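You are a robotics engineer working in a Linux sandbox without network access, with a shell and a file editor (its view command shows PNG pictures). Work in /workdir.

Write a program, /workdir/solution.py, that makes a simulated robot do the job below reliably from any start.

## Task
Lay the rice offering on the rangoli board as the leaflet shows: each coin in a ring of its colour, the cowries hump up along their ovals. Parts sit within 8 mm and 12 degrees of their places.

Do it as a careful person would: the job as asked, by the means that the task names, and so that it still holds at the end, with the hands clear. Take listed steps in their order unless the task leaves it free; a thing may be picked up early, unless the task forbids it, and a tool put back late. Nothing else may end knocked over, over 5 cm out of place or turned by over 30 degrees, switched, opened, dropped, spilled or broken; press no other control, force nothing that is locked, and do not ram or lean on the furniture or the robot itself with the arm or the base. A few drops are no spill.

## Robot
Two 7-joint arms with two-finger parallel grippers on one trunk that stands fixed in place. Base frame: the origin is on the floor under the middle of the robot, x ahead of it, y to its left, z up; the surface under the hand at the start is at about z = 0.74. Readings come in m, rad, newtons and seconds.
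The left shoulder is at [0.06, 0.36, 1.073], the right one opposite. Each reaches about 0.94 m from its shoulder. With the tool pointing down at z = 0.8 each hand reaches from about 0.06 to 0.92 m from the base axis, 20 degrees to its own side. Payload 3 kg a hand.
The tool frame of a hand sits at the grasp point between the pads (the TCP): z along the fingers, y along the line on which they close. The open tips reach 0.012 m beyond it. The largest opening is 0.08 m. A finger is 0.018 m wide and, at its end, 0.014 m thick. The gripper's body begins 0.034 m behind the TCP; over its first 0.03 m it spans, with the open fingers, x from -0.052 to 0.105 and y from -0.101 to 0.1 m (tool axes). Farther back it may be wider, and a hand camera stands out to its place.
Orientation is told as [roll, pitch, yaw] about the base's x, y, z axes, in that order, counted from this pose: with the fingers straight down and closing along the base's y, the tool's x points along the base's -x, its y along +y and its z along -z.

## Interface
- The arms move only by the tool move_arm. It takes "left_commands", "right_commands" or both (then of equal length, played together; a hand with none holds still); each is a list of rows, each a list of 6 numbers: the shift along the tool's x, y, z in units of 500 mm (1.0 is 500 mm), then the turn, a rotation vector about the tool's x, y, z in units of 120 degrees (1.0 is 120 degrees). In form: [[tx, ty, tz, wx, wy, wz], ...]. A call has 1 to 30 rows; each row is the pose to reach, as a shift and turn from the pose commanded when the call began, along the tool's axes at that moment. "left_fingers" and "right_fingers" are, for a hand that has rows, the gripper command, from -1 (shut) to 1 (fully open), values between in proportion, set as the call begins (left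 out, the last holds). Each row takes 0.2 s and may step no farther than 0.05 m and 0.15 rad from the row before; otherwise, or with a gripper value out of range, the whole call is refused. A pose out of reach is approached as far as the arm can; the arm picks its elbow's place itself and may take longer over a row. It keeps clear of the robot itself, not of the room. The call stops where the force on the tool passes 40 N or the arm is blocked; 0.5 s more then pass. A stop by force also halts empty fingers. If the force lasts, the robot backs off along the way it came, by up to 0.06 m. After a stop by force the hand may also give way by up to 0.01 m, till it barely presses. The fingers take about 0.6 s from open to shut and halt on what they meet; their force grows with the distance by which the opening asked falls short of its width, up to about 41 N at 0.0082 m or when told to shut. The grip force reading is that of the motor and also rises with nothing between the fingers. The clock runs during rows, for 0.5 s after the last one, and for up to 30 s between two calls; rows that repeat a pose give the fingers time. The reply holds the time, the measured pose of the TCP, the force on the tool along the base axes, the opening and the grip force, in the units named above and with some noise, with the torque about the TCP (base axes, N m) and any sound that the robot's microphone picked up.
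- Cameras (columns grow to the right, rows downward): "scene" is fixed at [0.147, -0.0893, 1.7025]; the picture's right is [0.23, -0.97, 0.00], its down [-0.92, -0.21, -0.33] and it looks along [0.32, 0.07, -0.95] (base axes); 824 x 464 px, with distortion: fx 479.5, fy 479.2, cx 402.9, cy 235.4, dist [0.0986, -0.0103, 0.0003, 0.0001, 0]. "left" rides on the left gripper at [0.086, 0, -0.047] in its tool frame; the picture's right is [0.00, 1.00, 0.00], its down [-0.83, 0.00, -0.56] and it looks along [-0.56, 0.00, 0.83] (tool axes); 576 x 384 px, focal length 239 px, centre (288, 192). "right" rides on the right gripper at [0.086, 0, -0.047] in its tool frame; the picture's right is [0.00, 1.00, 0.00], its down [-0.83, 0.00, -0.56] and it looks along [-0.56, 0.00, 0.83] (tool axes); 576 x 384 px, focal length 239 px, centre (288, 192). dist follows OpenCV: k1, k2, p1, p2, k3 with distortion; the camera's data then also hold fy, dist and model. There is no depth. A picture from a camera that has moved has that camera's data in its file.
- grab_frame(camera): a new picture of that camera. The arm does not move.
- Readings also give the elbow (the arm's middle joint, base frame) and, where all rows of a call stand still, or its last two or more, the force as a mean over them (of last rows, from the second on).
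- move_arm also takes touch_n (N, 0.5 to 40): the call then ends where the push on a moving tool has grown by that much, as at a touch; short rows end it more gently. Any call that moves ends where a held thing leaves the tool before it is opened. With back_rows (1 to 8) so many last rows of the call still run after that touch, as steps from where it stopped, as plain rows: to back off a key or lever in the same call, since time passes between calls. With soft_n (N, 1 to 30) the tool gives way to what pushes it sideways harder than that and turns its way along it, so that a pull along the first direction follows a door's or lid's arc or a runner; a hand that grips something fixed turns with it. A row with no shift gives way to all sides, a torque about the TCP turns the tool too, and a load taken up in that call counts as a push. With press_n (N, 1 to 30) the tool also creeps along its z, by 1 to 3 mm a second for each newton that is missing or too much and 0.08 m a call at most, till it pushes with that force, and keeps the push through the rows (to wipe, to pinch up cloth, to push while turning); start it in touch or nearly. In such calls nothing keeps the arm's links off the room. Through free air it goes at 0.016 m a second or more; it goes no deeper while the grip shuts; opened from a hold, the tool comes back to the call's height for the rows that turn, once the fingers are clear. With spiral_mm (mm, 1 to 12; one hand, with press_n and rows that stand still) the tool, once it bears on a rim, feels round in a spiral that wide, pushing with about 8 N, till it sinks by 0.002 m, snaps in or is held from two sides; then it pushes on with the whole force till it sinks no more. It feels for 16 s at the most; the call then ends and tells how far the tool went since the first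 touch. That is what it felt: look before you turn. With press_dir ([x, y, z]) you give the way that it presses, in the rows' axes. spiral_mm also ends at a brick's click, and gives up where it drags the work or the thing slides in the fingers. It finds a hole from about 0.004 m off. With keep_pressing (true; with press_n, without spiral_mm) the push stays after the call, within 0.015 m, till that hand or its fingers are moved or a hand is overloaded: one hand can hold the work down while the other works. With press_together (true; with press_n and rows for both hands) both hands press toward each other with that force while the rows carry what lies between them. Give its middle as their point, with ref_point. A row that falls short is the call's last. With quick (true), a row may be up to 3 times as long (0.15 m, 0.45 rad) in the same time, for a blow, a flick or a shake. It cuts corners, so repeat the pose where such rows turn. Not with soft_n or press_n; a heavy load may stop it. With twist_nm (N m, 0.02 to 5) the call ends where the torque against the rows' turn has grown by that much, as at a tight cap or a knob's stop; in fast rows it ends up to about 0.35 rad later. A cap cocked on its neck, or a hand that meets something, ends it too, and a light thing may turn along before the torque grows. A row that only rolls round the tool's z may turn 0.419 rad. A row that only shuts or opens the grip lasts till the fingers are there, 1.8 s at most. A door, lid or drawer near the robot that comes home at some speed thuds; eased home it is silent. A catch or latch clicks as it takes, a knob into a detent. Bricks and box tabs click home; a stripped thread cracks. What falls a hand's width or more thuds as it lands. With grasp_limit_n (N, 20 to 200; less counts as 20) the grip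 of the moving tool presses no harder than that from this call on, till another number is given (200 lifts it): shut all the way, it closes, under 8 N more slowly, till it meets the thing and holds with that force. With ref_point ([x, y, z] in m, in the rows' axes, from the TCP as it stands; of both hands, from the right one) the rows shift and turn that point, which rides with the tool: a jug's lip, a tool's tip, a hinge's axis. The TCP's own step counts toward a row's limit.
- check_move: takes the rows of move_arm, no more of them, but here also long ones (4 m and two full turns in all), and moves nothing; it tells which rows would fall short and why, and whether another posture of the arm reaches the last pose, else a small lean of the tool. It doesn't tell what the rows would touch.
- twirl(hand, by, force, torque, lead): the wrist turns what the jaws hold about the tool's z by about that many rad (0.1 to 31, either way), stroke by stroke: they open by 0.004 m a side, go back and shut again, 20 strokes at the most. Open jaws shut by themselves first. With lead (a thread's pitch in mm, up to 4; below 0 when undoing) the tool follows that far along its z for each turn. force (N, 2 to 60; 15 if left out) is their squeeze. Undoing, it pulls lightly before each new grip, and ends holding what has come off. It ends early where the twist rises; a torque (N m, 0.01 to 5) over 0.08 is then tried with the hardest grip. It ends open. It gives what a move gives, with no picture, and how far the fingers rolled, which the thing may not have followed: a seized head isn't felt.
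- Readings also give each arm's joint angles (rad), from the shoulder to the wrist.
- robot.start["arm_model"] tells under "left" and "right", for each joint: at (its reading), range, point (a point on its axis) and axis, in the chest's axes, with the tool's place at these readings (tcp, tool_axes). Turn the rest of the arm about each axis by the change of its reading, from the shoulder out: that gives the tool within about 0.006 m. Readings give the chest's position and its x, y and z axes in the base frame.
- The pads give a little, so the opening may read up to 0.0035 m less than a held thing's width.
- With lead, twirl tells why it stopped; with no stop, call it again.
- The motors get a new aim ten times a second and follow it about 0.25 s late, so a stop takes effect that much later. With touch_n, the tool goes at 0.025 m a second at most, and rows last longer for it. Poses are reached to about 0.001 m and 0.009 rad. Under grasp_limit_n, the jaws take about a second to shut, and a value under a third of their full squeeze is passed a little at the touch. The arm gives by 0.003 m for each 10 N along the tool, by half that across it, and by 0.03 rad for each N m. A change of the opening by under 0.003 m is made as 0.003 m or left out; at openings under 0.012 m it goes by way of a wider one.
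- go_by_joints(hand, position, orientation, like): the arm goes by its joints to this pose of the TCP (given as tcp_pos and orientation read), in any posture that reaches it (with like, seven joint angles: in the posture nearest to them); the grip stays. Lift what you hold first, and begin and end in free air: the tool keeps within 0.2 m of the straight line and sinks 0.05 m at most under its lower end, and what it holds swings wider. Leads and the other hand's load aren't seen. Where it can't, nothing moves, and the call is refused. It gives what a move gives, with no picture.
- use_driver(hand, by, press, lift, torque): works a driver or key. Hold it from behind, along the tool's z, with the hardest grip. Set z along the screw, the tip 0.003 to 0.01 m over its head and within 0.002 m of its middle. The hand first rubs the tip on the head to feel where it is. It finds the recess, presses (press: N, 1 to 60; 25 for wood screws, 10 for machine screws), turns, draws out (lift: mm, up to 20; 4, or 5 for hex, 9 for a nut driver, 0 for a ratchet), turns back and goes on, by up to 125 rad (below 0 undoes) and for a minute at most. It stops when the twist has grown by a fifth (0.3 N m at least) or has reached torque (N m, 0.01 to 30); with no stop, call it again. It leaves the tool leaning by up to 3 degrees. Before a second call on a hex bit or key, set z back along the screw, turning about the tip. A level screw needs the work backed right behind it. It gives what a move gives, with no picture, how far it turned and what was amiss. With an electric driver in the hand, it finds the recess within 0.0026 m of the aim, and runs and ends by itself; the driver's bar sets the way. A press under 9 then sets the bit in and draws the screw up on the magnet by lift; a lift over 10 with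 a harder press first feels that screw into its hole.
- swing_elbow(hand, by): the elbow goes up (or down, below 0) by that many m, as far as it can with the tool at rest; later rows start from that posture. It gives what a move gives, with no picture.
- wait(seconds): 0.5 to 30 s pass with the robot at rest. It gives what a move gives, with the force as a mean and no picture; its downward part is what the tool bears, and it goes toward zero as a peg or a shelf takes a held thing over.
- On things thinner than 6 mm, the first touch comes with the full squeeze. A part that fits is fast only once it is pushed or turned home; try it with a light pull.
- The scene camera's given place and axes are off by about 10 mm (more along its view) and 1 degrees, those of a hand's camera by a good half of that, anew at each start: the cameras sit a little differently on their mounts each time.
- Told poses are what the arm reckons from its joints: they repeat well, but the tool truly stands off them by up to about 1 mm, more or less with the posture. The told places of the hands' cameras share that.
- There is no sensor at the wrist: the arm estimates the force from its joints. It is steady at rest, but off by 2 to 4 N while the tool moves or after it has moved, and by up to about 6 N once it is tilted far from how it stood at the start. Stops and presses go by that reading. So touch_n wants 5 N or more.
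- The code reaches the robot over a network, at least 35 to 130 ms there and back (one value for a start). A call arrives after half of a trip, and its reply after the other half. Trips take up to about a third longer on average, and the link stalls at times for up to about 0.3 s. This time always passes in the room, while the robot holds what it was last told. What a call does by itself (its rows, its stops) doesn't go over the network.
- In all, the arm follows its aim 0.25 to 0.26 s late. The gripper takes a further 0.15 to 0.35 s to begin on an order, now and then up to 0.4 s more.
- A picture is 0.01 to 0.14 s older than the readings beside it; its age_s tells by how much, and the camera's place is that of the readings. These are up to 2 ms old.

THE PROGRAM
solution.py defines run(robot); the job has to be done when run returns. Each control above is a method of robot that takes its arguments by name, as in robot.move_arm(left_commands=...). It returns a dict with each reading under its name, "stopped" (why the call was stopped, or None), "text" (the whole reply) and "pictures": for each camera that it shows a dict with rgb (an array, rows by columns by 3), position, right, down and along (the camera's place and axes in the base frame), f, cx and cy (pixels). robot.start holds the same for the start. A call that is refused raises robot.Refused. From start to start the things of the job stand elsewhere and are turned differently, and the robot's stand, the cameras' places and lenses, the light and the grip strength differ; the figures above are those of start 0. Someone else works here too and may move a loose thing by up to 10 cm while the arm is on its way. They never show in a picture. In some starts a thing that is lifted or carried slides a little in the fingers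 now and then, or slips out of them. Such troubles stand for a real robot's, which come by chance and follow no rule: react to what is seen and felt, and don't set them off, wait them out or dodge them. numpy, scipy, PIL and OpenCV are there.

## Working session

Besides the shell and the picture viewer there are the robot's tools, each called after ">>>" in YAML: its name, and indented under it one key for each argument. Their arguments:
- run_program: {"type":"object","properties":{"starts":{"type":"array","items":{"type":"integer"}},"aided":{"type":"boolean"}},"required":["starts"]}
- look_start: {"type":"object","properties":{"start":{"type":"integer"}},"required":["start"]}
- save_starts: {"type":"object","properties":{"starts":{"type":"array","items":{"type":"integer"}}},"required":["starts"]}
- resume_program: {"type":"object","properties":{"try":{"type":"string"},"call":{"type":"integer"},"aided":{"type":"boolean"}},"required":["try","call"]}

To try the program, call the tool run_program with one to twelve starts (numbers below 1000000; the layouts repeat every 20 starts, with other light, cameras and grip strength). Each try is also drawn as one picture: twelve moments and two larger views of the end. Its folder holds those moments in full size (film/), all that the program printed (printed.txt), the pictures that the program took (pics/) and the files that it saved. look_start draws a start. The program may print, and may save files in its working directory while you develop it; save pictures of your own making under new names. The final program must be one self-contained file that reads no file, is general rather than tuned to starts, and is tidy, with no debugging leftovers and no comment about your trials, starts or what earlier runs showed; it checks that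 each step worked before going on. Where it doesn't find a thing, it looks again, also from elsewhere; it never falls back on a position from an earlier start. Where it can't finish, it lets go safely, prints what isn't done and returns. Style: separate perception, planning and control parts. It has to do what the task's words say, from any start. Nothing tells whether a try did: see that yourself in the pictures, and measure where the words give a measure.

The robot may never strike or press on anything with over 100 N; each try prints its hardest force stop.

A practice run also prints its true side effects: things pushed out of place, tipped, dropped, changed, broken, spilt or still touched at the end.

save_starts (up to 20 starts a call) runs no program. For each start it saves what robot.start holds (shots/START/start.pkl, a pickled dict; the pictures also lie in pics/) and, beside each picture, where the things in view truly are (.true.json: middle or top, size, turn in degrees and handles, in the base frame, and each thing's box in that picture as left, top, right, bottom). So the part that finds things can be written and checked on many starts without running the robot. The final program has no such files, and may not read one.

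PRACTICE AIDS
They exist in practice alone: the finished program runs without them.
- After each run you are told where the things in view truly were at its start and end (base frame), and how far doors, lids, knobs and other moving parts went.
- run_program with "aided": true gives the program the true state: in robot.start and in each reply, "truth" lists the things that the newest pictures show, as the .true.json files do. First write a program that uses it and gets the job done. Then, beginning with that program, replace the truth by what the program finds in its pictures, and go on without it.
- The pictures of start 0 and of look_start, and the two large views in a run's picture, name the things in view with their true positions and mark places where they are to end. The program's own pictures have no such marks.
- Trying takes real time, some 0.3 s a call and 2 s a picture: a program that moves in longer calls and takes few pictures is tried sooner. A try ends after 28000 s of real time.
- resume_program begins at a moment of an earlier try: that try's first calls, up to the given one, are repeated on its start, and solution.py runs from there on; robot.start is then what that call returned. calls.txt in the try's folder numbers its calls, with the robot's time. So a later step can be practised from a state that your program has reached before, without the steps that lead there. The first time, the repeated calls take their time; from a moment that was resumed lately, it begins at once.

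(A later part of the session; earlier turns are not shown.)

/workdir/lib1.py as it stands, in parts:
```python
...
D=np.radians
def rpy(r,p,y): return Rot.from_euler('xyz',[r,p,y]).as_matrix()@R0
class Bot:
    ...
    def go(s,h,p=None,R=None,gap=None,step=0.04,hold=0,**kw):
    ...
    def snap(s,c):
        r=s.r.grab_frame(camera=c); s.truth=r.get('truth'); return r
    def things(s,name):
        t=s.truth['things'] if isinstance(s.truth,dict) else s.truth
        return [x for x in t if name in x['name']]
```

>>> run_program:
  starts: [0,1,3]
  aided: true

```text
start 0: the program ran to its end; ended at 98 s after 66 calls; force stops 0; side effects: none; picture: runs/008_start0/film.png
truly, at the start (base frame, m): painted rangoli board middle [0.559, -0.031, 0.75], turned -90.0 degrees; large gold coin middle [0.451, 0.263, 0.755], turned -91.0 degrees; large gold coin middle [0.555, 0.261, 0.755], turned -91.0 degrees; large silver coin middle [0.607, 0.26, 0.755], turned -91.0 degrees; large silver coin middle [0.503, 0.262, 0.755], turned -91.0 degrees; large money cowrie middle [0.45, 0.192, 0.753], turned -91.0 degrees; large money cowrie middle [0.502, 0.19, 0.753], turned 89.0 degrees; large money cowrie middle [0.554, 0.189, 0.753], turned -91.0 degrees; large money cowrie middle [0.606, 0.187, 0.753], turned 89.0 degrees; double jasmine blossom middle [0.43, -0.302, 0.753], turned -87.0 degrees; double jasmine blossom middle [0.432, -0.35, 0.753], turned -87.0 degrees; oblong brass stool middle [0.575, -0.289, 0.76], turned -87.0 degrees; narrow betel leaf middle [0.503, -0.292, 0.754], turned -87.0 degrees; heaped rice cup middle [0.427, -0.248, 0.759], turned -87.0 degrees; leaf and flower tray middle [0.508, -0.292, 0.748], turned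 -87.0 degrees; coin and shell tray middle [0.528, 0.226, 0.747], turned -91.0 degrees
truly, at the end (base frame, m): painted rangoli board middle [0.559, -0.031, 0.75], turned -90.0 degrees; large gold coin middle [0.451, 0.263, 0.755], turned -91.0 degrees; large gold coin middle [0.555, 0.261, 0.755], turned -91.0 degrees; large silver coin middle [0.607, 0.26, 0.755], turned -91.0 degrees; large silver coin middle [0.503, 0.262, 0.755], turned -91.0 degrees; large money cowrie middle [0.45, 0.192, 0.753], turned -91.0 degrees; large money cowrie middle [0.502, 0.19, 0.753], turned 89.0 degrees; large money cowrie middle [0.554, 0.189, 0.753], turned -91.0 degrees; large money cowrie middle [0.606, 0.187, 0.753], turned 89.0 degrees; double jasmine blossom middle [0.431, -0.302, 0.753], turned -87.0 degrees; double jasmine blossom middle [0.432, -0.35, 0.753], turned -87.0 degrees; oblong brass stool middle [0.575, -0.289, 0.76], turned -87.0 degrees; narrow betel leaf middle [0.503, -0.292, 0.754], turned -87.0 degrees; heaped rice cup middle [0.427, -0.248, 0.759], turned -87.0 degrees; leaf and flower tray middle [0.508, -0.292, 0.748], turned -87.0 degrees; coin and shell tray middle [0.528, 0.226, 0.747], turned -91.0 degrees
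[(25, 24.7), (24.5, 24.7), (24, 23.6), (23.5, 23.6), (23, 22.6), (22.5, 22.6), (22, 21.6), (21.5, 21.6)]
24 [(0.0241, 2.5), (0.0241, 2.6, None), (0.0241, 2.2, None)] [ 0.43  -0.302  0.753] 0
23.5 [(0.0236, 2.6), (0.0236, 2.0, None), (0.0236, 2.0, None)] [ 0.431 -0.302  0.753] 0
23 [(0.0233, 2.7), (0.0233, 3.3, None), (0.0233, 2.6, None)] [ 0.431 -0.302  0.753] 0
23 [(0.0207, 5.1), (0.0236, 0.1, None), (0.0236, 0.4, "stopped in row 2 (right hand): the force on the tool changed by as much as was asked; the commanded pose now lies on the row's line, as far along as the tool got")] [ 0.432 -0.35   0.753] 0
22.5 [(0.0231, 2.1), (0.0231, 2.5, None), (0.0231, 2.0, None)] [ 0.432 -0.35   0.753] 0
22.5 [(0.0228, 2.4), (0.0228, 2.8, None), (0.0228, 2.3, None)] [ 0.432 -0.35   0.753] 0

start 1: the program ran to its end; ended at 94 s after 66 calls; force stops 0; side effects: none; picture: runs/008_start1/film.png
truly, at the start (base frame, m): painted rangoli board middle [0.541, -0.025, 0.75], turned -100.0 degrees; large gold coin middle [0.453, 0.268, 0.755], turned -90.0 degrees; large gold coin middle [0.557, 0.268, 0.755], turned -90.0 degrees; large silver coin middle [0.609, 0.269, 0.755], turned -90.0 degrees; large silver coin middle [0.505, 0.268, 0.755], turned -90.0 degrees; large money cowrie middle [0.454, 0.196, 0.753], turned -90.0 degrees; large money cowrie middle [0.506, 0.196, 0.753], turned 90.0 degrees; large money cowrie middle [0.558, 0.197, 0.753], turned -90.0 degrees; large money cowrie middle [0.61, 0.196, 0.753], turned 90.0 degrees; double jasmine blossom middle [0.417, -0.306, 0.753], turned -90.0 degrees; double jasmine blossom middle [0.417, -0.354, 0.753], turned -90.0 degrees; oblong brass stool middle [0.563, -0.299, 0.76], turned -90.0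 degrees; narrow betel leaf middle [0.491, -0.299, 0.754], turned -90.0 degrees; heaped rice cup middle [0.416, -0.252, 0.759], turned -90.0 degrees; coin and shell tray middle [0.532, 0.232, 0.747], turned -90.0 degrees; leaf and flower tray middle [0.495, -0.3, 0.748], turned -90.0 degrees
truly, at the end (base frame, m): painted rangoli board middle [0.541, -0.025, 0.75], turned -100.0 degrees; large gold coin middle [0.453, 0.268, 0.755], turned -90.0 degrees; large gold coin middle [0.557, 0.268, 0.755], turned -90.0 degrees; large silver coin middle [0.609, 0.269, 0.755], turned -90.0 degrees; large silver coin middle [0.505, 0.268, 0.755], turned -90.0 degrees; large money cowrie middle [0.454, 0.196, 0.753], turned -90.0 degrees; large money cowrie middle [0.506, 0.196, 0.753], turned 90.0 degrees; large money cowrie middle [0.558, 0.197, 0.753], turned -90.0 degrees; large money cowrie middle [0.61, 0.196, 0.753], turned 90.0 degrees; double jasmine blossom middle [0.418, -0.306, 0.753], turned -89.0 degrees; double jasmine blossom middle [0.417, -0.354, 0.753], turned -90.0 degrees; oblong brass stool middle [0.563, -0.299, 0.76], turned -90.0 degrees; narrow betel leaf middle [0.491, -0.299, 0.754], turned -90.0 degrees; heaped rice cup middle [0.416, -0.252, 0.759], turned -90.0 degrees; leaf and flower tray middle [0.495, -0.3, 0.748], turned -90.0 degrees; coin and shell tray middle [0.532, 0.232, 0.747], turned -90.0 degrees
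[(25, 24.6), (24.5, 24.6), (24, 24.6), (23.5, 23.5), (23, 22.5), (22.5, 22.5), (22, 22.5), (21.5, 21.4)]
24 [(0.0229, 2.7), (0.0229, 2.4, None), (0.0229, 2.1, None)] [ 0.417 -0.306  0.753] 0
23.5 [(0.0231, 3.0), (0.0231, 3.4, None), (0.0231, 3.4, None)] [ 0.418 -0.306  0.753] 0
23 [(0.0237, 2.5), (0.0237, 2.7, None), (0.0237, 2.1, None)] [ 0.418 -0.306  0.753] 0
23 [(0.0233, 2.2), (0.0235, 2.4, None), (0.0233, 1.7, None)] [ 0.417 -0.354  0.753] 0
22.5 [(0.0233, 3.1), (0.0233, 2.6, None), (0.0233, 3.1, None)] [ 0.417 -0.354  0.753] 0
22.5 [(0.0231, 2.8), (0.0231, 2.8, None), (0.0231, 2.9, None)] [ 0.417 -0.354  0.753] 0

start 3: the program ran to its end; ended at 94 s after 66 calls; force stops 0; side effects: offer flower broken; offer flower broken; picture: runs/008_start3/film.png
truly, at the start (base frame, m): painted rangoli board middle [0.502, 0.069, 0.75], turned -95.0 degrees; large gold coin middle [0.387, 0.366, 0.755], turned -90.0 degrees; large gold coin middle [0.491, 0.366, 0.755], turned -90.0 degrees; large silver coin middle [0.543, 0.366, 0.755], turned -90.0 degrees; large silver coin middle [0.439, 0.366, 0.755], turned -90.0 degrees; large money cowrie middle [0.387, 0.295, 0.753], turned -90.0 degrees; large money cowrie middle [0.439, 0.294, 0.753], turned 90.0 degrees; large money cowrie middle [0.491, 0.295, 0.753], turned -90.0 degrees; large money cowrie middle [0.543, 0.294, 0.753], turned 90.0 degrees; double jasmine blossom middle [0.378, -0.187, 0.753], turned -95.0 degrees; double jasmine blossom middle [0.373, -0.234, 0.753], turned -95.0 degrees; oblong brass stool middle [0.524, -0.195, 0.76], turned -95.0 degrees; narrow betel leaf middle [0.452, -0.188, 0.754], turned -95.0 degrees; heaped rice cup middle [0.383, -0.133,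 0.759], turned -95.0 degrees; coin and shell tray middle [0.465, 0.33, 0.747], turned -90.0 degrees; leaf and flower tray middle [0.456, -0.188, 0.748], turned -95.0 degrees
truly, at the end (base frame, m): painted rangoli board middle [0.502, 0.069, 0.75], turned -95.0 degrees; large gold coin middle [0.387, 0.366, 0.755], turned -90.0 degrees; large gold coin middle [0.491, 0.366, 0.755], turned -90.0 degrees; large silver coin middle [0.543, 0.366, 0.755], turned -90.0 degrees; large silver coin middle [0.439, 0.366, 0.755], turned -90.0 degrees; large money cowrie middle [0.387, 0.295, 0.753], turned -90.0 degrees; large money cowrie middle [0.439, 0.294, 0.753], turned 90.0 degrees; large money cowrie middle [0.491, 0.295, 0.753], turned -90.0 degrees; large money cowrie middle [0.543, 0.294, 0.753], turned 90.0 degrees; double jasmine blossom middle [0.378, -0.186, 0.753], turned -95.0 degrees; double jasmine blossom middle [0.373, -0.235, 0.753], turned -95.0 degrees; oblong brass stool middle [0.524, -0.195, 0.76], turned -95.0 degrees; narrow betel leaf middle [0.452, -0.188, 0.754], turned -95.0 degrees; heaped rice cup middle [0.383, -0.133, 0.759], turned -95.0 degrees; leaf and flower tray middle [0.456, -0.188, 0.748], turned -95.0 degrees; coin and shell tray middle [0.465, 0.33, 0.747], turned -90.0 degrees
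[(25, 25.5), (24.5, 24.4), (24, 24.4), (23.5, 23.5), (23, 23.5), (22.5, 22.3), (22, 22.3), (21.5, 21.5)]
24 [(0.0229, 2.5), (0.0229, 2.2, None), (0.0229, 2.2, None)] [ 0.373 -0.234  0.753] 0
23.5 [(0.0229, 3.3), (0.0229, 3.4, None), (0.0229, 3.1, None)] [ 0.373 -0.234  0.753] 0
23 [(0.0162, 12.1), (0.0226, 0.0, None), (0.0226, 0.1, None)] [ 0.373 -0.235  0.753] 0
23 [(0.0229, 2.1), (0.0229, 2.5, None), (0.0229, 2.1, None)] [ 0.378 -0.187  0.753] 0
22.5 [(0.0229, 3.5), (0.0229, 2.9, None), (0.0229, 3.7, None)] [ 0.378 -0.187  0.753] 0
22.5 [(0.0159, 14.3), (0.0226, 0.2, None), (0.0226, 0.1, None)] [ 0.378 -0.186  0.753] 0
```

```bash
cd /workdir; head -c 600 runs/008_start3/calls.txt; echo ...; sed -n 17,70p runs/008_start3/calls.txt | cut -c1-110
```

```text
1 1.4 s move_arm
2 2.9 s move_arm
3 4.1 s move_arm
4 5.5 s move_arm
5 6.5 s move_arm
6 8.0 s move_arm
7 9.2 s move_arm
8 10.6 s move_arm
9 11.7 s move_arm
10 13.1 s move_arm
11 14.3 s move_arm
12 15.8 s move_arm
13 17.0 s move_arm
14 18.4 s move_arm
15 19.4 s move_arm
16 20.9 s move_arm
17 24.3 s move_arm
18 24.4 s grab_frame
19 27.4 s move_arm
20 28.8 s move_arm
21 30.5 s move_arm
22 31.7 s move_arm
23 33.5 s move_arm
24 34.7 s move_arm
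25 35.8 s move_arm
26 35.9 s grab_frame
27 39.0 s move_arm
28 40.5 s move_arm
29 41.7 s move_arm
30 42.9 s move_arm
31 44.7 s move_arm
32 45.8 s move_arm
33 4...
17 24.3 s move_arm
18 24.4 s grab_frame
19 27.4 s move_arm
20 28.8 s move_arm
21 30.5 s move_arm
22 31.7 s move_arm
23 33.5 s move_arm
24 34.7 s move_arm
25 35.8 s move_arm
26 35.9 s grab_frame
27 39.0 s move_arm
28 40.5 s move_arm
29 41.7 s move_arm
30 42.9 s move_arm
31 44.7 s move_arm
32 45.8 s move_arm
33 47.4 s move_arm
34 47.5 s grab_frame
35 50.5 s move_arm
36 52.3 s move_arm
37 53.4 s move_arm
38 54.6 s move_arm
39 56.4 s move_arm
40 57.4 s move_arm
41 58.3 s move_arm
42 59.5 s move_arm
43 59.6 s grab_frame
44 62.6 s move_arm
45 64.2 s move_arm
46 65.5 s move_arm
47 66.7 s move_arm
48 68.5 s move_arm
49 69.7 s move_arm
50 70.8 s move_arm
51 70.9 s grab_frame
52 73.9 s move_arm
53 75.7 s move_arm
54 77.3 s move_arm
55 78.5 s move_arm
56 80.2 s move_arm
57 81.2 s move_arm
58 82.8 s move_arm
59 82.8 s grab_frame
60 85.9 s move_arm
61 87.5 s move_arm
62 88.6 s move_arm
63 89.8 s move_arm
64 91.5 s move_arm
65 92.5 s move_arm
66 93.5 s move_arm
```

```bash
cd /workdir; cat lib1.py > solution.py; cat >> solution.py <<'EOF'
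def run(robot):
    b=Bot(robot); h='right'; b.v=False
    r=robot.check_move(right_commands=[[0,0,0.01,0,0,0]]); print(list(r.keys()), r['text'])
    r=robot.check_move(right_commands=[[-0.9,0,0.01,0,0,0]]); print(list(r.keys()), r['text'])
    r=b.snap(h); print(list(r.keys()))
    T=sorted(b.things('blossom'),key=lambda t:t['centre'][0])
    f=open('log.txt','w')
    for t,gs in zip(T,((25.5,)*8+(25,)*8+(24.5,)*8,(24,)*8+(23,)*8+(22.5,)*8)):
      c=np.array(t['centre']); ty=D(t['yaw']%180-90)
      b.go(h,[c[0],c[1],0.82],rpy(0,0,ty+D(90)),gap=0.04)
      b.snap(h); t=min(b.things('blossom'),key=lambda x:np.linalg.norm(x['centre']-c)); c=np.array(t['centre'])
      b.go(h,[c[0],c[1],0.7585],step=0.02,touch_n=6)
      for k,g in enumerate(gs):
        b.go(h,gap=0.030,hold=4)
        o=[]; t0=b.last['clock']
        r=b.go(h,[c[0],c[1],0.7585+0.0012*(k%2==0)],gap=g/1000)
        for i in range(4):
            o.append('%.1f:%.1f/%.1f'%(r['clock']-t0,r[h+'_finger_gap']*1000,r[h+'_grip_force']))
            r=b.last=robot.wait(seconds=0.5)
        print(g,*o,file=f)
      b.go(h,gap=0.04)
      b.go(h,[c[0],c[1],0.82])
EOF
```

```text
(no output)
```

>>> run_program:
  starts: [3]
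  aided: true

```text
start 3: the program ran to its end; ended at 369 s after 301 calls; force stops 0; side effects: offer flower broken; picture: runs/009_start3/film.png
truly, at the start (base frame, m): painted rangoli board middle [0.502, 0.069, 0.75], turned -95.0 degrees; large gold coin middle [0.387, 0.366, 0.755], turned -90.0 degrees; large gold coin middle [0.491, 0.366, 0.755], turned -90.0 degrees; large silver coin middle [0.543, 0.366, 0.755], turned -90.0 degrees; large silver coin middle [0.439, 0.366, 0.755], turned -90.0 degrees; large money cowrie middle [0.387, 0.295, 0.753], turned -90.0 degrees; large money cowrie middle [0.439, 0.294, 0.753], turned 90.0 degrees; large money cowrie middle [0.491, 0.295, 0.753], turned -90.0 degrees; large money cowrie middle [0.543, 0.294, 0.753], turned 90.0 degrees; double jasmine blossom middle [0.378, -0.187, 0.753], turned -95.0 degrees; double jasmine blossom middle [0.373, -0.234, 0.753], turned -95.0 degrees; oblong brass stool middle [0.524, -0.195, 0.76], turned -95.0 degrees; narrow betel leaf middle [0.452, -0.188, 0.754], turned -95.0 degrees; heaped rice cup middle [0.383, -0.133, 0.759], turned -95.0 degrees; coin and shell tray middle [0.465, 0.33, 0.747], turned -90.0 degrees; leaf and flower tray middle [0.456, -0.188, 0.748], turned -95.0 degrees
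truly, at the end (base frame, m): painted rangoli board middle [0.502, 0.069, 0.75], turned -95.0 degrees; large gold coin middle [0.387, 0.366, 0.755], turned -90.0 degrees; large gold coin middle [0.491, 0.366, 0.755], turned -90.0 degrees; large silver coin middle [0.543, 0.366, 0.755], turned -90.0 degrees; large silver coin middle [0.439, 0.366, 0.755], turned -90.0 degrees; large money cowrie middle [0.387, 0.295, 0.753], turned -90.0 degrees; large money cowrie middle [0.439, 0.294, 0.753], turned 90.0 degrees; large money cowrie middle [0.491, 0.295, 0.753], turned -90.0 degrees; large money cowrie middle [0.543, 0.294, 0.753], turned 90.0 degrees; double jasmine blossom middle [0.379, -0.187, 0.753], turned -95.0 degrees; double jasmine blossom middle [0.373, -0.234, 0.753], turned -95.0 degrees; oblong brass stool middle [0.524, -0.195, 0.76], turned -95.0 degrees; narrow betel leaf middle [0.452, -0.187, 0.754], turned -95.0 degrees; heaped rice cup middle [0.383, -0.133, 0.759], turned -95.0 degrees; leaf and flower tray middle [0.456, -0.188, 0.748], turned -95.0 degrees; coin and shell tray middle [0.465, 0.33, 0.747], turned -90.0 degrees
['stopped', 'text', 'every row is in reach', 'truth', 'pictures'] every row is in reach
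['stopped', 'text', 'right hand would fall short', 'truth', 'pictures'] right hand would fall short: row 1 (row 1: the arm is stretched; short by 0.171 m and 0.0 rad; no clear posture reaches the last pose from here)
['stopped', 'text', 'taken', 'truth', 'pictures']
```

```bash
cd /workdir; cat runs/009_start3/log.txt
```

```text
25.5 1.3:26.1/0.1 2.4:26.1/0.0 3.4:26.1/0.0 4.5:26.1/0.0
25.5 1.3:26.1/0.0 2.4:26.1/0.1 3.5:26.1/0.0 4.5:26.1/0.0
25.5 1.3:26.1/0.1 2.4:26.1/0.1 3.4:26.1/0.0 4.5:26.1/0.1
25.5 1.3:26.1/0.1 2.4:26.1/0.0 3.4:26.1/0.0 4.5:26.1/0.1
25.5 1.3:26.1/0.0 2.4:26.1/0.1 3.4:26.1/0.1 4.5:26.1/0.1
25.5 1.3:26.1/0.0 2.4:26.1/0.0 3.4:26.1/0.1 4.5:26.1/0.1
25.5 1.3:26.1/0.0 2.3:26.1/0.0 3.4:26.1/0.0 4.5:26.1/0.1
25.5 1.3:26.1/0.1 2.3:26.1/0.1 3.4:26.1/0.0 4.5:26.1/0.0
25 1.3:23.2/2.7 2.3:26.1/0.0 3.4:26.1/0.1 4.4:26.1/0.0
25 1.3:22.9/2.3 2.3:26.1/0.0 3.4:26.1/0.2 4.4:26.1/0.1
25 1.3:22.9/1.9 2.3:26.1/0.1 3.4:26.1/0.0 4.4:26.1/0.1
25 1.2:17.1/7.1 2.3:24.9/0.1 3.4:24.9/0.1 4.4:24.9/0.0
25 1.2:24.9/0.1 2.3:24.9/0.0 3.4:24.9/0.1 4.4:24.9/0.1
25 1.2:24.9/0.1 2.3:24.9/0.1 3.4:24.9/0.1 4.4:24.9/0.1
25 1.3:24.9/0.1 2.4:24.9/0.0 3.5:24.9/0.0 4.5:24.9/0.0
25 1.3:24.9/0.1 2.4:24.9/0.2 3.4:24.9/0.0 4.5:24.9/0.0
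24.5 1.3:24.9/0.1 2.4:24.9/0.1 3.4:24.9/0.1 4.5:24.9/0.0
24.5 1.3:24.9/0.1 2.4:24.9/0.1 3.4:24.9/0.1 4.5:24.9/0.1
24.5 1.3:24.9/0.0 2.4:24.9/0.0 3.4:24.9/0.0 4.5:24.9/0.1
24.5 1.3:24.9/0.1 2.4:24.9/0.0 3.4:24.9/0.1 4.5:24.9/0.0
24.5 1.3:24.9/0.0 2.3:24.9/0.0 3.4:24.9/0.0 4.5:24.9/0.1
24.5 1.3:24.9/0.0 2.3:24.9/0.1 3.4:24.9/0.1 4.5:24.9/0.0
24.5 1.3:24.9/0.0 2.3:24.9/0.0 3.4:24.9/0.0 4.5:24.9/0.1
24.5 1.3:24.9/0.0 2.3:24.9/0.1 3.4:24.9/0.0 4.4:24.9/0.0
24 1.3:24.4/2.6 2.4:24.4/2.2 3.4:24.4/2.2 4.5:24.4/1.5
24 1.3:22.6/2.9 2.4:22.9/2.2 3.4:22.9/2.4 4.5:22.9/2.6
24 1.3:24.4/2.4 2.4:24.4/1.8 3.4:24.4/2.1 4.5:24.4/2.1
24 1.3:22.9/2.1 2.4:22.9/2.4 3.4:22.9/2.1 4.5:22.9/2.8
24 1.3:24.4/2.1 2.4:24.4/1.6 3.4:24.4/2.0 4.5:24.4/2.4
24 1.3:22.6/2.7 2.4:22.6/2.7 3.4:22.6/2.6 4.5:22.6/2.0
24 1.3:24.1/1.9 2.4:24.1/1.7 3.4:24.1/1.0 4.5:24.1/0.9
24 1.1:22.9/2.7 2.2:22.9/1.9 3.2:22.9/1.6 4.3:22.9/2.1
23 1.0:23.5/2.0 2.0:23.5/2.1 3.1:23.5/2.2 4.1:23.5/2.1
23 1.3:22.6/3.1 2.3:22.6/3.3 3.4:22.6/2.7 4.4:22.6/3.4
23 1.2:22.9/2.3 2.3:22.9/2.3 3.3:22.9/1.9 4.4:22.9/1.9
23 1.0:22.3/3.0 2.1:22.3/3.5 3.2:22.3/3.2 4.2:22.3/3.0
23 1.2:22.0/3.4 2.2:22.3/3.0 3.3:22.3/2.7 4.3:22.3/3.0
23 1.3:22.6/2.1 2.3:22.6/2.6 3.4:22.6/2.5 4.5:22.6/2.8
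23 1.3:23.2/1.9 2.3:23.2/2.1 3.4:23.2/1.9 4.5:23.2/1.8
23 1.3:22.3/3.5 2.3:22.3/3.0 3.4:22.3/2.3 4.5:22.3/2.9
22.5 1.3:21.7/4.0 2.3:21.7/4.0 3.4:21.7/4.6 4.5:21.7/3.6
22.5 1.2:22.0/2.3 2.3:22.0/3.3 3.3:22.0/3.4 4.4:22.0/3.7
22.5 1.4:22.6/2.2 2.4:22.6/2.0 3.5:22.6/2.7 4.5:22.6/2.5
22.5 1.2:21.7/3.5 2.3:21.7/3.0 3.3:21.7/3.6 4.4:21.7/3.9
22.5 1.1:22.0/3.0 2.1:22.0/2.8 3.2:22.0/3.4 4.3:22.0/3.3
22.5 1.3:22.0/3.2 2.4:22.0/3.2 3.4:22.0/3.3 4.5:22.0/3.7
22.5 1.2:21.7/3.5 2.2:21.7/3.6 3.3:21.7/3.5 4.4:21.7/3.2
22.5 1.3:22.0/2.7 2.3:22.0/3.3 3.4:22.0/3.4 4.4:22.0/3.6
```

```bash
cd /workdir; cat lib1.py > solution.py; cat >> solution.py <<'EOF'
def run(robot):
    b=Bot(robot); h='right'; b.v=False
    rng=np.random.default_rng(int(b.last['right_tcp_pos'][0]*1e4))
    T=sorted(b.things('blossom'),key=lambda t:t['centre'][0])
    f=open('log.txt','w')
    for t in T:
      c=np.array(t['centre']); ty=D(t['yaw']%180-90)
      b.go(h,[c[0],c[1],0.82],rpy(0,0,ty+D(90)),gap=0.04)
      b.snap(h); t=min(b.things('blossom'),key=lambda x:np.linalg.norm(x['centre']-c)); c=np.array(t['centre'])
      b.go(h,[c[0],c[1],0.7585],step=0.02,touch_n=6)
      for k in range(40):
        lim=(200,20)[k%2]; mv=(k//2)%2; pre=rng.choice([0.031,0.04]); g=23
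        b.go(h,gap=0.04,grasp_limit_n=200)
        yaw=ty+D(90+rng.uniform(-15,15)); off=rng.uniform(-0.001,0.001)
        b.go(h,[c[0]+off,c[1],0.7585+0.004*mv],rpy(0,0,yaw),gap=pre,hold=4)
        o=[]; t0=b.last['clock']; hold=int(rng.integers(0,3))
        r=b.go(h,[c[0]+off,c[1],0.7585],gap=g/1000,grasp_limit_n=lim,hold=hold)
        lo=1
        for i in range(3):
            o.append('%.1f:%.1f/%.1f'%(r['clock']-t0,r[h+'_finger_gap']*1000,r[h+'_grip_force'])); lo=min(lo,r[h+'_finger_gap'])
            if i<2: r=b.go(h,None,rpy(0,0,yaw+0.03*(i==0)))
        print(lim,mv,pre,'%.1f'%(off*1000),'%.0f'%np.degrees(yaw-ty),*o,file=f)
        if lo<0.0195 or r[h+'_grip_force']<0.5: print('^^^',file=f); break
      b.go(h,gap=0.04)
      b.go(h,[c[0],c[1],0.82])
EOF
```

```text
(no output)
```

>>> run_program:
  starts: [0,3]
  aided: true

```text
start 0: the program ran to its end; ended at 137 s after 110 calls; force stops 0; side effects: offer flower broken; offer flower broken; picture: runs/010_start0/film.png
truly, at the start (base frame, m): painted rangoli board middle [0.559, -0.031, 0.75], turned -90.0 degrees; large gold coin middle [0.451, 0.263, 0.755], turned -91.0 degrees; large gold coin middle [0.555, 0.261, 0.755], turned -91.0 degrees; large silver coin middle [0.607, 0.26, 0.755], turned -91.0 degrees; large silver coin middle [0.503, 0.262, 0.755], turned -91.0 degrees; large money cowrie middle [0.45, 0.192, 0.753], turned -91.0 degrees; large money cowrie middle [0.502, 0.19, 0.753], turned 89.0 degrees; large money cowrie middle [0.554, 0.189, 0.753], turned -91.0 degrees; large money cowrie middle [0.606, 0.187, 0.753], turned 89.0 degrees; double jasmine blossom middle [0.43, -0.302, 0.753], turned -87.0 degrees; double jasmine blossom middle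 [0.432, -0.35, 0.753], turned -87.0 degrees; oblong brass stool middle [0.575, -0.289, 0.76], turned -87.0 degrees; narrow betel leaf middle [0.503, -0.292, 0.754], turned -87.0 degrees; heaped rice cup middle [0.427, -0.248, 0.759], turned -87.0 degrees; leaf and flower tray middle [0.508, -0.292, 0.748], turned -87.0 degrees; coin and shell tray middle [0.528, 0.226, 0.747], turned -91.0 degrees
truly, at the end (base frame, m): painted rangoli board middle [0.559, -0.031, 0.75], turned -90.0 degrees; large gold coin middle [0.451, 0.263, 0.755], turned -91.0 degrees; large gold coin middle [0.555, 0.261, 0.755], turned -91.0 degrees; large silver coin middle [0.607, 0.26, 0.755], turned -91.0 degrees; large silver coin middle [0.503, 0.262, 0.755], turned -91.0 degrees; large money cowrie middle [0.45, 0.192, 0.753], turned -91.0 degrees; large money cowrie middle [0.502, 0.19, 0.753], turned 89.0 degrees; large money cowrie middle [0.554, 0.189, 0.753], turned -91.0 degrees; large money cowrie middle [0.606, 0.187, 0.753], turned 89.0 degrees; double jasmine blossom middle [0.461, -0.304, 0.753], turned -82.0 degrees; double jasmine blossom middle [0.432, -0.346, 0.753], turned -90.0 degrees; oblong brass stool middle [0.575, -0.289, 0.76], turned -87.0 degrees; narrow betel leaf middle [0.503, -0.292, 0.754], turned -87.0 degrees; heaped rice cup middle [0.427, -0.248, 0.759], turned -87.0 degrees; leaf and flower tray middle [0.508, -0.292, 0.748], turned -87.0 degrees; coin and shell tray middle [0.528, 0.226, 0.747], turned -91.0 degrees

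start 3: the program ran to its end; ended at 50 s after 40 calls; force stops 0; side effects: offer flower broken; offer flower broken; picture: runs/010_start3/film.png
truly, at the start (base frame, m): painted rangoli board middle [0.502, 0.069, 0.75], turned -95.0 degrees; large gold coin middle [0.387, 0.366, 0.755], turned -90.0 degrees; large gold coin middle [0.491, 0.366, 0.755], turned -90.0 degrees; large silver coin middle [0.543, 0.366, 0.755], turned -90.0 degrees; large silver coin middle [0.439, 0.366, 0.755], turned -90.0 degrees; large money cowrie middle [0.387, 0.295, 0.753], turned -90.0 degrees; large money cowrie middle [0.439, 0.294, 0.753], turned 90.0 degrees; large money cowrie middle [0.491, 0.295, 0.753], turned -90.0 degrees; large money cowrie middle [0.543, 0.294, 0.753], turned 90.0 degrees; double jasmine blossom middle [0.378, -0.187, 0.753], turned -95.0 degrees; double jasmine blossom middle [0.373, -0.234, 0.753], turned -95.0 degrees; oblong brass stool middle [0.524, -0.195, 0.76], turned -95.0 degrees; narrow betel leaf middle [0.452, -0.188, 0.754], turned -95.0 degrees; heaped rice cup middle [0.383, -0.133, 0.759], turned -95.0 degrees; coin and shell tray middle [0.465, 0.33, 0.747], turned -90.0 degrees; leaf and flower tray middle [0.456, -0.188, 0.748], turned -95.0 degrees
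truly, at the end (base frame, m): painted rangoli board middle [0.502, 0.069, 0.75], turned -95.0 degrees; large gold coin middle [0.387, 0.366, 0.755], turned -90.0 degrees; large gold coin middle [0.491, 0.366, 0.755], turned -90.0 degrees; large silver coin middle [0.543, 0.366, 0.755], turned -90.0 degrees; large silver coin middle [0.439, 0.366, 0.755], turned -90.0 degrees; large money cowrie middle [0.387, 0.295, 0.753], turned -90.0 degrees; large money cowrie middle [0.439, 0.294, 0.753], turned 90.0 degrees; large money cowrie middle [0.491, 0.295, 0.753], turned -90.0 degrees; large money cowrie middle [0.543, 0.294, 0.753], turned 90.0 degrees; double jasmine blossom middle [0.379, -0.188, 0.753], turned -102.0 degrees; double jasmine blossom middle [0.374, -0.235, 0.753], turned -97.0 degrees; oblong brass stool middle [0.524, -0.195, 0.76], turned -95.0 degrees; narrow betel leaf middle [0.452, -0.188, 0.754], turned -95.0 degrees; heaped rice cup middle [0.383, -0.133, 0.759], turned -95.0 degrees; leaf and flower tray middle [0.456, -0.188, 0.748], turned -95.0 degrees; coin and shell tray middle [0.465, 0.33, 0.747], turned -90.0 degrees
```

```bash
cd /workdir; cat runs/010_start*/log.txt | head -120
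```

```text
200 0 0.031 -0.9 88 1.4:23.5/1.4 2.2:23.5/1.4 3.1:23.5/1.4
20 0 0.031 0.2 82 1.5:21.9/2.8 2.4:21.9/3.3 3.2:21.9/3.4
200 1 0.04 -0.1 90 1.3:23.3/1.0 2.2:23.5/2.4 3.0:23.5/2.1
20 1 0.031 0.4 79 1.2:23.0/2.5 1.8:23.0/1.8 2.7:23.0/1.7
200 0 0.04 -0.6 78 1.4:23.5/1.7 2.3:23.5/2.0 3.1:23.5/2.0
20 0 0.031 0.5 79 1.4:23.0/1.8 2.2:23.0/2.1 3.0:23.0/2.2
200 1 0.04 -0.7 99 1.1:23.6/2.4 1.9:23.6/2.0 2.7:23.5/1.8
20 1 0.04 -0.9 81 1.0:25.8/1.4 1.8:23.1/1.9 2.7:23.1/1.7
200 0 0.04 -0.0 92 1.3:20.6/4.0 2.6:23.3/2.7 4.2:22.4/0.0
^^^
200 0 0.04 0.3 103 1.5:23.1/2.8 2.3:23.1/2.7 3.1:23.1/2.6
20 0 0.031 -1.0 95 1.5:23.1/1.7 2.3:23.1/2.1 3.1:23.1/2.1
200 1 0.04 -0.5 82 1.2:23.5/1.8 2.1:23.6/2.2 2.9:23.5/2.0
20 1 0.04 0.1 84 1.3:23.8/4.8 1.9:23.0/1.5 2.7:23.0/1.9
200 0 0.031 -0.4 84 1.0:23.5/2.0 1.9:23.5/1.4 2.7:23.5/1.2
20 0 0.04 0.4 92 1.4:23.6/1.9 2.3:23.5/1.9 3.1:23.5/1.8
200 1 0.031 -1.0 98 1.3:23.1/2.7 2.1:23.1/2.9 2.9:23.1/2.3
20 1 0.031 -0.2 80 1.5:23.1/2.4 2.4:23.1/2.3 3.2:23.1/2.3
200 0 0.04 1.0 87 1.5:23.5/1.3 2.3:23.5/0.8 3.2:23.5/1.8
20 0 0.04 0.4 81 1.6:23.5/1.8 2.4:23.5/2.0 3.3:23.5/2.2
200 1 0.04 -0.1 102 1.5:16.3/12.5 2.4:22.4/0.1 3.2:22.4/0.0
^^^
200 0 0.031 -0.8 95 1.2:22.3/3.7 1.9:22.3/3.6 2.7:22.3/3.7
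20 0 0.04 -0.0 91 2.0:22.3/3.3 2.8:22.3/3.3 3.6:22.3/3.4
200 1 0.04 0.8 82 1.3:15.9/12.9 2.1:22.9/0.1 2.8:22.9/0.1
^^^
200 0 0.04 -0.1 76 1.1:21.7/3.5 1.9:21.7/4.2 2.6:21.7/3.9
20 0 0.031 0.7 81 1.3:23.2/1.6 2.1:23.2/1.1 2.9:23.2/0.9
200 1 0.031 0.4 94 1.6:23.2/0.1 2.4:23.2/0.2 3.2:23.2/0.1
^^^
```

```bash
cd /workdir
cat lib1.py > solution.py; cat >> solution.py <<'EOF'
def run(robot):
    b=Bot(robot); h='right'; b.v=False
    rng=np.random.default_rng(int(b.last['right_tcp_pos'][0]*1e4))
    T=sorted(b.things('blossom'),key=lambda t:t['centre'][0])
    f=open('log.txt','w')
    for t in T:
      c=np.array(t['centre']); ty=D(t['yaw']%180-90)
      b.go(h,[c[0],c[1],0.82],rpy(0,0,ty+D(90)),gap=0.04,grasp_limit_n=20)
      b.snap(h); t=min(b.things('blossom'),key=lambda x:np.linalg.norm(x['centre']-c)); c=np.array(t['centre'])
      b.go(h,[c[0],c[1],0.7585],step=0.02,touch_n=6)
      for k in range(60):
        pre=rng.choice([0.029,0.04]); g=rng.choice([23,24])
        yaw=ty+D(90+rng.uniform(-15,15)); off=rng.uniform(-0.001,0.001)
        b.go(h,gap=0.04)
        b.go(h,[c[0]+off,c[1],0.7585],rpy(0,0,yaw),gap=pre,hold=4)
        o=[]; t0=b.last['clock']; g0=b.last[h+'_finger_gap']
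        r=b.go(h,gap=g/1000)
        lo=1
        for i in range(2):
            o.append('%.1f:%.1f/%.1f'%(r['clock']-t0,r[h+'_finger_gap']*1000,r[h+'_grip_force'])); lo=min(lo,r[h+'_finger_gap'])
            if i<1: r=b.go(h,hold=2)
        print(g,pre,g0,'%.1f'%(off*1000),'%.0f'%np.degrees(yaw-ty),*o,file=f)
        if lo<0.0195 or (r[h+'_grip_force']<0.5 and r[h+'_finger_gap']<0.0245): print('^^^',file=f); break
      b.go(h,gap=0.04)
      b.go(h,[c[0],c[1],0.82])
EOF
```

```text
(no output)
```

>>> run_program:
  starts: [0,3,21]
  aided: true

```text
start 0: the program ran to its end; ended at 79 s after 54 calls; force stops 0; side effects: offer flower broken; offer flower broken; picture: runs/011_start0/film.png
truly, at the start (base frame, m): painted rangoli board middle [0.559, -0.031, 0.75], turned -90.0 degrees; large gold coin middle [0.451, 0.263, 0.755], turned -91.0 degrees; large gold coin middle [0.555, 0.261, 0.755], turned -91.0 degrees; large silver coin middle [0.607, 0.26, 0.755], turned -91.0 degrees; large silver coin middle [0.503, 0.262, 0.755], turned -91.0 degrees; large money cowrie middle [0.45, 0.192, 0.753], turned -91.0 degrees; large money cowrie middle [0.502, 0.19, 0.753], turned 89.0 degrees; large money cowrie middle [0.554, 0.189, 0.753], turned -91.0 degrees; large money cowrie middle [0.606, 0.187, 0.753], turned 89.0 degrees; double jasmine blossom middle [0.43, -0.302, 0.753], turned -87.0 degrees; double jasmine blossom middle [0.432, -0.35, 0.753], turned -87.0 degrees; oblong brass stool middle [0.575, -0.289, 0.76], turned -87.0 degrees; narrow betel leaf middle [0.503, -0.292, 0.754], turned -87.0 degrees; heaped rice cup middle [0.427, -0.248, 0.759], turned -87.0 degrees; leaf and flower tray middle [0.508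, -0.292, 0.748], turned -87.0 degrees; coin and shell tray middle [0.528, 0.226, 0.747], turned -91.0 degrees
truly, at the end (base frame, m): painted rangoli board middle [0.559, -0.031, 0.75], turned -90.0 degrees; large gold coin middle [0.451, 0.263, 0.755], turned -91.0 degrees; large gold coin middle [0.555, 0.261, 0.755], turned -91.0 degrees; large silver coin middle [0.607, 0.26, 0.755], turned -91.0 degrees; large silver coin middle [0.503, 0.262, 0.755], turned -91.0 degrees; large money cowrie middle [0.45, 0.192, 0.753], turned -91.0 degrees; large money cowrie middle [0.502, 0.19, 0.753], turned 89.0 degrees; large money cowrie middle [0.554, 0.189, 0.753], turned -91.0 degrees; large money cowrie middle [0.606, 0.187, 0.753], turned 89.0 degrees; double jasmine blossom middle [0.43, -0.302, 0.753], turned -89.0 degrees; double jasmine blossom middle [0.431, -0.35, 0.753], turned -86.0 degrees; oblong brass stool middle [0.575, -0.289, 0.76], turned -87.0 degrees; narrow betel leaf middle [0.503, -0.292, 0.754], turned -87.0 degrees; heaped rice cup middle [0.427, -0.248, 0.759], turned -87.0 degrees; leaf and flower tray middle [0.508, -0.292, 0.748], turned -87.0 degrees; coin and shell tray middle [0.528, 0.226, 0.747], turned -91.0 degrees

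start 3: the program ran to its end; ended at 230 s after 166 calls; force stops 0; side effects: offer flower broken; offer flower broken; picture: runs/011_start3/film.png
truly, at the start (base frame, m): painted rangoli board middle [0.502, 0.069, 0.75], turned -95.0 degrees; large gold coin middle [0.387, 0.366, 0.755], turned -90.0 degrees; large gold coin middle [0.491, 0.366, 0.755], turned -90.0 degrees; large silver coin middle [0.543, 0.366, 0.755], turned -90.0 degrees; large silver coin middle [0.439, 0.366, 0.755], turned -90.0 degrees; large money cowrie middle [0.387, 0.295, 0.753], turned -90.0 degrees; large money cowrie middle [0.439, 0.294, 0.753], turned 90.0 degrees; large money cowrie middle [0.491, 0.295, 0.753], turned -90.0 degrees; large money cowrie middle [0.543, 0.294, 0.753], turned 90.0 degrees; double jasmine blossom middle [0.378, -0.187, 0.753], turned -95.0 degrees; double jasmine blossom middle [0.373, -0.234, 0.753], turned -95.0 degrees; oblong brass stool middle [0.524, -0.195, 0.76], turned -95.0 degrees; narrow betel leaf middle [0.452, -0.188, 0.754], turned -95.0 degrees; heaped rice cup middle [0.383, -0.133, 0.759], turned -95.0 degrees; coin and shell tray middle [0.465, 0.33, 0.747], turned -90.0 degrees; leaf and flower tray middle [0.456, -0.188, 0.748], turned -95.0 degrees
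truly, at the end (base frame, m): painted rangoli board middle [0.502, 0.069, 0.75], turned -95.0 degrees; large gold coin middle [0.387, 0.366, 0.755], turned -90.0 degrees; large gold coin middle [0.491, 0.366, 0.755], turned -90.0 degrees; large silver coin middle [0.543, 0.366, 0.755], turned -90.0 degrees; large silver coin middle [0.439, 0.366, 0.755], turned -90.0 degrees; large money cowrie middle [0.387, 0.295, 0.753], turned -90.0 degrees; large money cowrie middle [0.439, 0.294, 0.753], turned 90.0 degrees; large money cowrie middle [0.491, 0.295, 0.753], turned -90.0 degrees; large money cowrie middle [0.543, 0.294, 0.753], turned 90.0 degrees; double jasmine blossom middle [0.379, -0.187, 0.753], turned -86.0 degrees; double jasmine blossom middle [0.371, -0.238, 0.753], turned -75.0 degrees; oblong brass stool middle [0.524, -0.195, 0.76], turned -95.0 degrees; narrow betel leaf middle [0.452, -0.188, 0.754], turned -95.0 degrees; heaped rice cup middle [0.383, -0.133, 0.759], turned -95.0 degrees; leaf and flower tray middle [0.456, -0.188, 0.748], turned -95.0 degrees; coin and shell tray middle [0.465, 0.33, 0.747], turned -90.0 degrees

start 21: the program ran to its end; ended at 42 s after 30 calls; force stops 0; side effects: offer flower broken; offer flower broken; picture: runs/011_start21/film.png
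truly, at the start (base frame, m): painted rangoli board middle [0.541, -0.025, 0.75], turned -99.0 degrees; large gold coin middle [0.453, 0.268, 0.755], turned -90.0 degrees; large gold coin middle [0.557, 0.269, 0.755], turned -90.0 degrees; large silver coin middle [0.609, 0.269, 0.755], turned -90.0 degrees; large silver coin middle [0.505, 0.268, 0.755], turned -90.0 degrees; large money cowrie middle [0.454, 0.196, 0.753], turned -90.0 degrees; large money cowrie middle [0.506, 0.196, 0.753], turned 90.0 degrees; large money cowrie middle [0.558, 0.197, 0.753], turned -90.0 degrees; large money cowrie middle [0.61, 0.197, 0.753], turned 90.0 degrees; double jasmine blossom middle [0.417, -0.306, 0.753], turned -90.0 degrees; double jasmine blossom middle [0.417, -0.354, 0.753], turned -90.0 degrees; oblong brass stool middle [0.563, -0.299, 0.76], turned -90.0 degrees; narrow betel leaf middle [0.491, -0.299, 0.754], turned -90.0 degrees; heaped rice cup middle [0.417, -0.252, 0.759], turned -90.0 degrees; leaf and flower tray middle [0.495, -0.299, 0.748], turned -90.0 degrees; coin and shell tray middle [0.532, 0.233, 0.747], turned -90.0 degrees
truly, at the end (base frame, m): painted rangoli board middle [0.541, -0.025, 0.75], turned -99.0 degrees; large gold coin middle [0.453, 0.268, 0.755], turned -90.0 degrees; large gold coin middle [0.557, 0.269, 0.755], turned -90.0 degrees; large silver coin middle [0.609, 0.269, 0.755], turned -90.0 degrees; large silver coin middle [0.505, 0.268, 0.755], turned -90.0 degrees; large money cowrie middle [0.454, 0.196, 0.753], turned -90.0 degrees; large money cowrie middle [0.506, 0.196, 0.753], turned 90.0 degrees; large money cowrie middle [0.558, 0.197, 0.753], turned -90.0 degrees; large money cowrie middle [0.61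, 0.197, 0.753], turned 90.0 degrees; double jasmine blossom middle [0.416, -0.305, 0.753], turned -91.0 degrees; double jasmine blossom middle [0.418, -0.357, 0.753], turned -86.0 degrees; oblong brass stool middle [0.563, -0.299, 0.76], turned -90.0 degrees; narrow betel leaf middle [0.491, -0.299, 0.754], turned -90.0 degrees; heaped rice cup middle [0.417, -0.252, 0.759], turned -90.0 degrees; leaf and flower tray middle [0.495, -0.299, 0.748], turned -90.0 degrees; coin and shell tray middle [0.532, 0.233, 0.747], turned -90.0 degrees
```

```bash
cd /workdir; cat > bl.py <<'EOF'
import sys,glob,collections,numpy as np
S=collections.defaultdict(list)
for f in sorted(glob.glob(f'runs/{sys.argv[1]}_start*/log.txt')):
    L=open(f).read().split('\n'); print(f,len(L))
    for i,l in enumerate(L):
        if l.startswith('^'): print('  ',i,L[i-1])
        elif l:
            w=l.split(); v=[tuple(map(float,x.split(':')[1].split('/'))) for x in w if ':' in x]
            S[(w[0],w[1])].append((v[0][0],v[0][1],v[-1][0],v[-1][1]))
for k,v in sorted(S.items()):
    v=np.array(v); print(k,len(v),'gap0',np.percentile(v[:,0],[0,10,50,90,100]).round(1),'F0',np.percentile(v[:,1],[50,90,100]).round(1),'gap1',np.percentile(v[:,2],[0,10,50,90,100]).round(1),'F1',np.percentile(v[:,3],[0,10,50,90,100]).round(1))
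EOF
python3 bl.py 011
```

```text
runs/011_start0/log.txt 14
   1 23 0.029 0.0299 -0.9 88 1.4:20.7/3.3 3.7:23.0/0.1
   12 24 0.029 0.0281 -1.0 95 1.1:23.5/8.0 1.5:16.5/8.5
runs/011_start21/log.txt 8
   2 23 0.04 0.04 -0.5 90 1.4:17.4/15.9 2.6:23.3/0.1
   6 23 0.04 0.0403 0.5 95 1.6:18.1/17.6 2.8:22.9/0.0
runs/011_start3/log.txt 42
   29 24 0.029 0.0293 -0.2 75 1.9:24.1/0.2 3.1:24.1/0.1
   40 23 0.04 0.0397 0.8 101 1.6:15.9/12.0 2.8:23.2/0.1
('23', '0.029') 17 gap0 [20.7 22.5 22.9 23.2 23.2] F0 [3.3 3.6 4.8] gap1 [22.6 22.6 22.9 23.2 23.2] F1 [0.1 2.5 3.3 3.8 4.6]
('23', '0.04') 17 gap0 [15.9 17.8 22.6 23.4 23.5] F0 [ 2.4 13.6 17.6] gap1 [22.3 22.5 23.2 23.5 23.6] F1 [0.  0.1 2.3 3.9 4.5]
('24', '0.029') 11 gap0 [22.9 23.2 23.6 24.1 24.1] F0 [1.6 2.2 8. ] gap1 [16.5 22.9 23.6 24.1 24.1] F1 [0.1 1.2 1.5 2.2 8.5]
('24', '0.04') 10 gap0 [22.9 22.9 23.4 24.1 24.4] F0 [2.2 2.9 3.8] gap1 [22.9 22.9 23.4 24.1 24.4] F1 [1.3 1.4 2.  3.1 3.2]
```

```bash
cd /workdir
cat lib1.py > solution.py; cat >> solution.py <<'EOF'
import cv2
def run(robot):
    b=Bot(robot); h='right'; b.v=False
    rng=np.random.default_rng(int(b.last['right_tcp_pos'][0]*1e4))
    T=sorted(b.things('blossom'),key=lambda t:t['centre'][0])
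    rec=[]
    for t in T:
      c=np.array(t['centre']); ty=D(t['yaw']%180-90)
      b.go(h,[c[0],c[1],0.82],rpy(0,0,ty+D(90)),gap=0.05,grasp_limit_n=20)
      b.snap(h); t=min(b.things('blossom'),key=lambda x:np.linalg.norm(x['centre']-c)); c=np.array(t['centre'])
      for k in range(12):
        g=23
        b.go(h,gap=0.052)
        b.go(h,[c[0]+rng.uniform(-0.001,0.001),c[1],0.7585+0.012],rpy(0,0,ty+D(90+rng.uniform(-8,8))))
        t0=b.last['clock']
        r=b.go(h,b.aim[h][0]-[0,0,0.012],gap=g/1000); first=(r['clock']-t0,r[h+'_finger_gap'],r[h+'_grip_force'])
        P=[]
        for i in range(11):
            p=b.snap(h)['pictures'][h]; P.append((p['age_s'],p['rgb'][270:384,188:388].copy()))
        r=b.go(h,hold=0); rec.append((first,P,(r['clock']-t0,r[h+'_finger_gap'],r[h+'_grip_force'])))
        if r[h+'_grip_force']<0.5: break
      b.go(h,gap=0.04)
      b.go(h,[c[0],c[1],0.82])
    pickle.dump(rec,open('rec.pkl','wb'))
EOF
```

```text
(no output)
```

>>> run_program:
  starts: [21]
  aided: true

```text
start 21: the program ran to its end; ended at 112 s after 293 calls; force stops 0; side effects: offer flower broken; picture: runs/012_start21/film.png
truly, at the start (base frame, m): painted rangoli board middle [0.541, -0.025, 0.75], turned -99.0 degrees; large gold coin middle [0.453, 0.268, 0.755], turned -90.0 degrees; large gold coin middle [0.557, 0.269, 0.755], turned -90.0 degrees; large silver coin middle [0.609, 0.269, 0.755], turned -90.0 degrees; large silver coin middle [0.505, 0.268, 0.755], turned -90.0 degrees; large money cowrie middle [0.454, 0.196, 0.753], turned -90.0 degrees; large money cowrie middle [0.506, 0.196, 0.753], turned 90.0 degrees; large money cowrie middle [0.558, 0.197, 0.753], turned -90.0 degrees; large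 money cowrie middle [0.61, 0.197, 0.753], turned 90.0 degrees; double jasmine blossom middle [0.417, -0.306, 0.753], turned -90.0 degrees; double jasmine blossom middle [0.417, -0.354, 0.753], turned -90.0 degrees; oblong brass stool middle [0.563, -0.299, 0.76], turned -90.0 degrees; narrow betel leaf middle [0.491, -0.299, 0.754], turned -90.0 degrees; heaped rice cup middle [0.417, -0.252, 0.759], turned -90.0 degrees; leaf and flower tray middle [0.495, -0.299, 0.748], turned -90.0 degrees; coin and shell tray middle [0.532, 0.233, 0.747], turned -90.0 degrees
truly, at the end (base frame, m): painted rangoli board middle [0.541, -0.025, 0.75], turned -99.0 degrees; large gold coin middle [0.453, 0.268, 0.755], turned -90.0 degrees; large gold coin middle [0.557, 0.269, 0.755], turned -90.0 degrees; large silver coin middle [0.609, 0.269, 0.755], turned -90.0 degrees; large silver coin middle [0.505, 0.268, 0.755], turned -90.0 degrees; large money cowrie middle [0.454, 0.196, 0.753], turned -90.0 degrees; large money cowrie middle [0.506, 0.196, 0.753], turned 90.0 degrees; large money cowrie middle [0.558, 0.197, 0.753], turned -90.0 degrees; large money cowrie middle [0.61, 0.197, 0.753], turned 90.0 degrees; double jasmine blossom middle [0.416, -0.305, 0.753], turned -95.0 degrees; double jasmine blossom middle [0.418, -0.354, 0.753], turned -92.0 degrees; oblong brass stool middle [0.563, -0.299, 0.76], turned -90.0 degrees; narrow betel leaf middle [0.49, -0.299, 0.754], turned -90.0 degrees; heaped rice cup middle [0.416, -0.252, 0.759], turned -90.0 degrees; leaf and flower tray middle [0.495, -0.299, 0.748], turned -90.0 degrees; coin and shell tray middle [0.532, 0.233, 0.747], turned -90.0 degrees
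```

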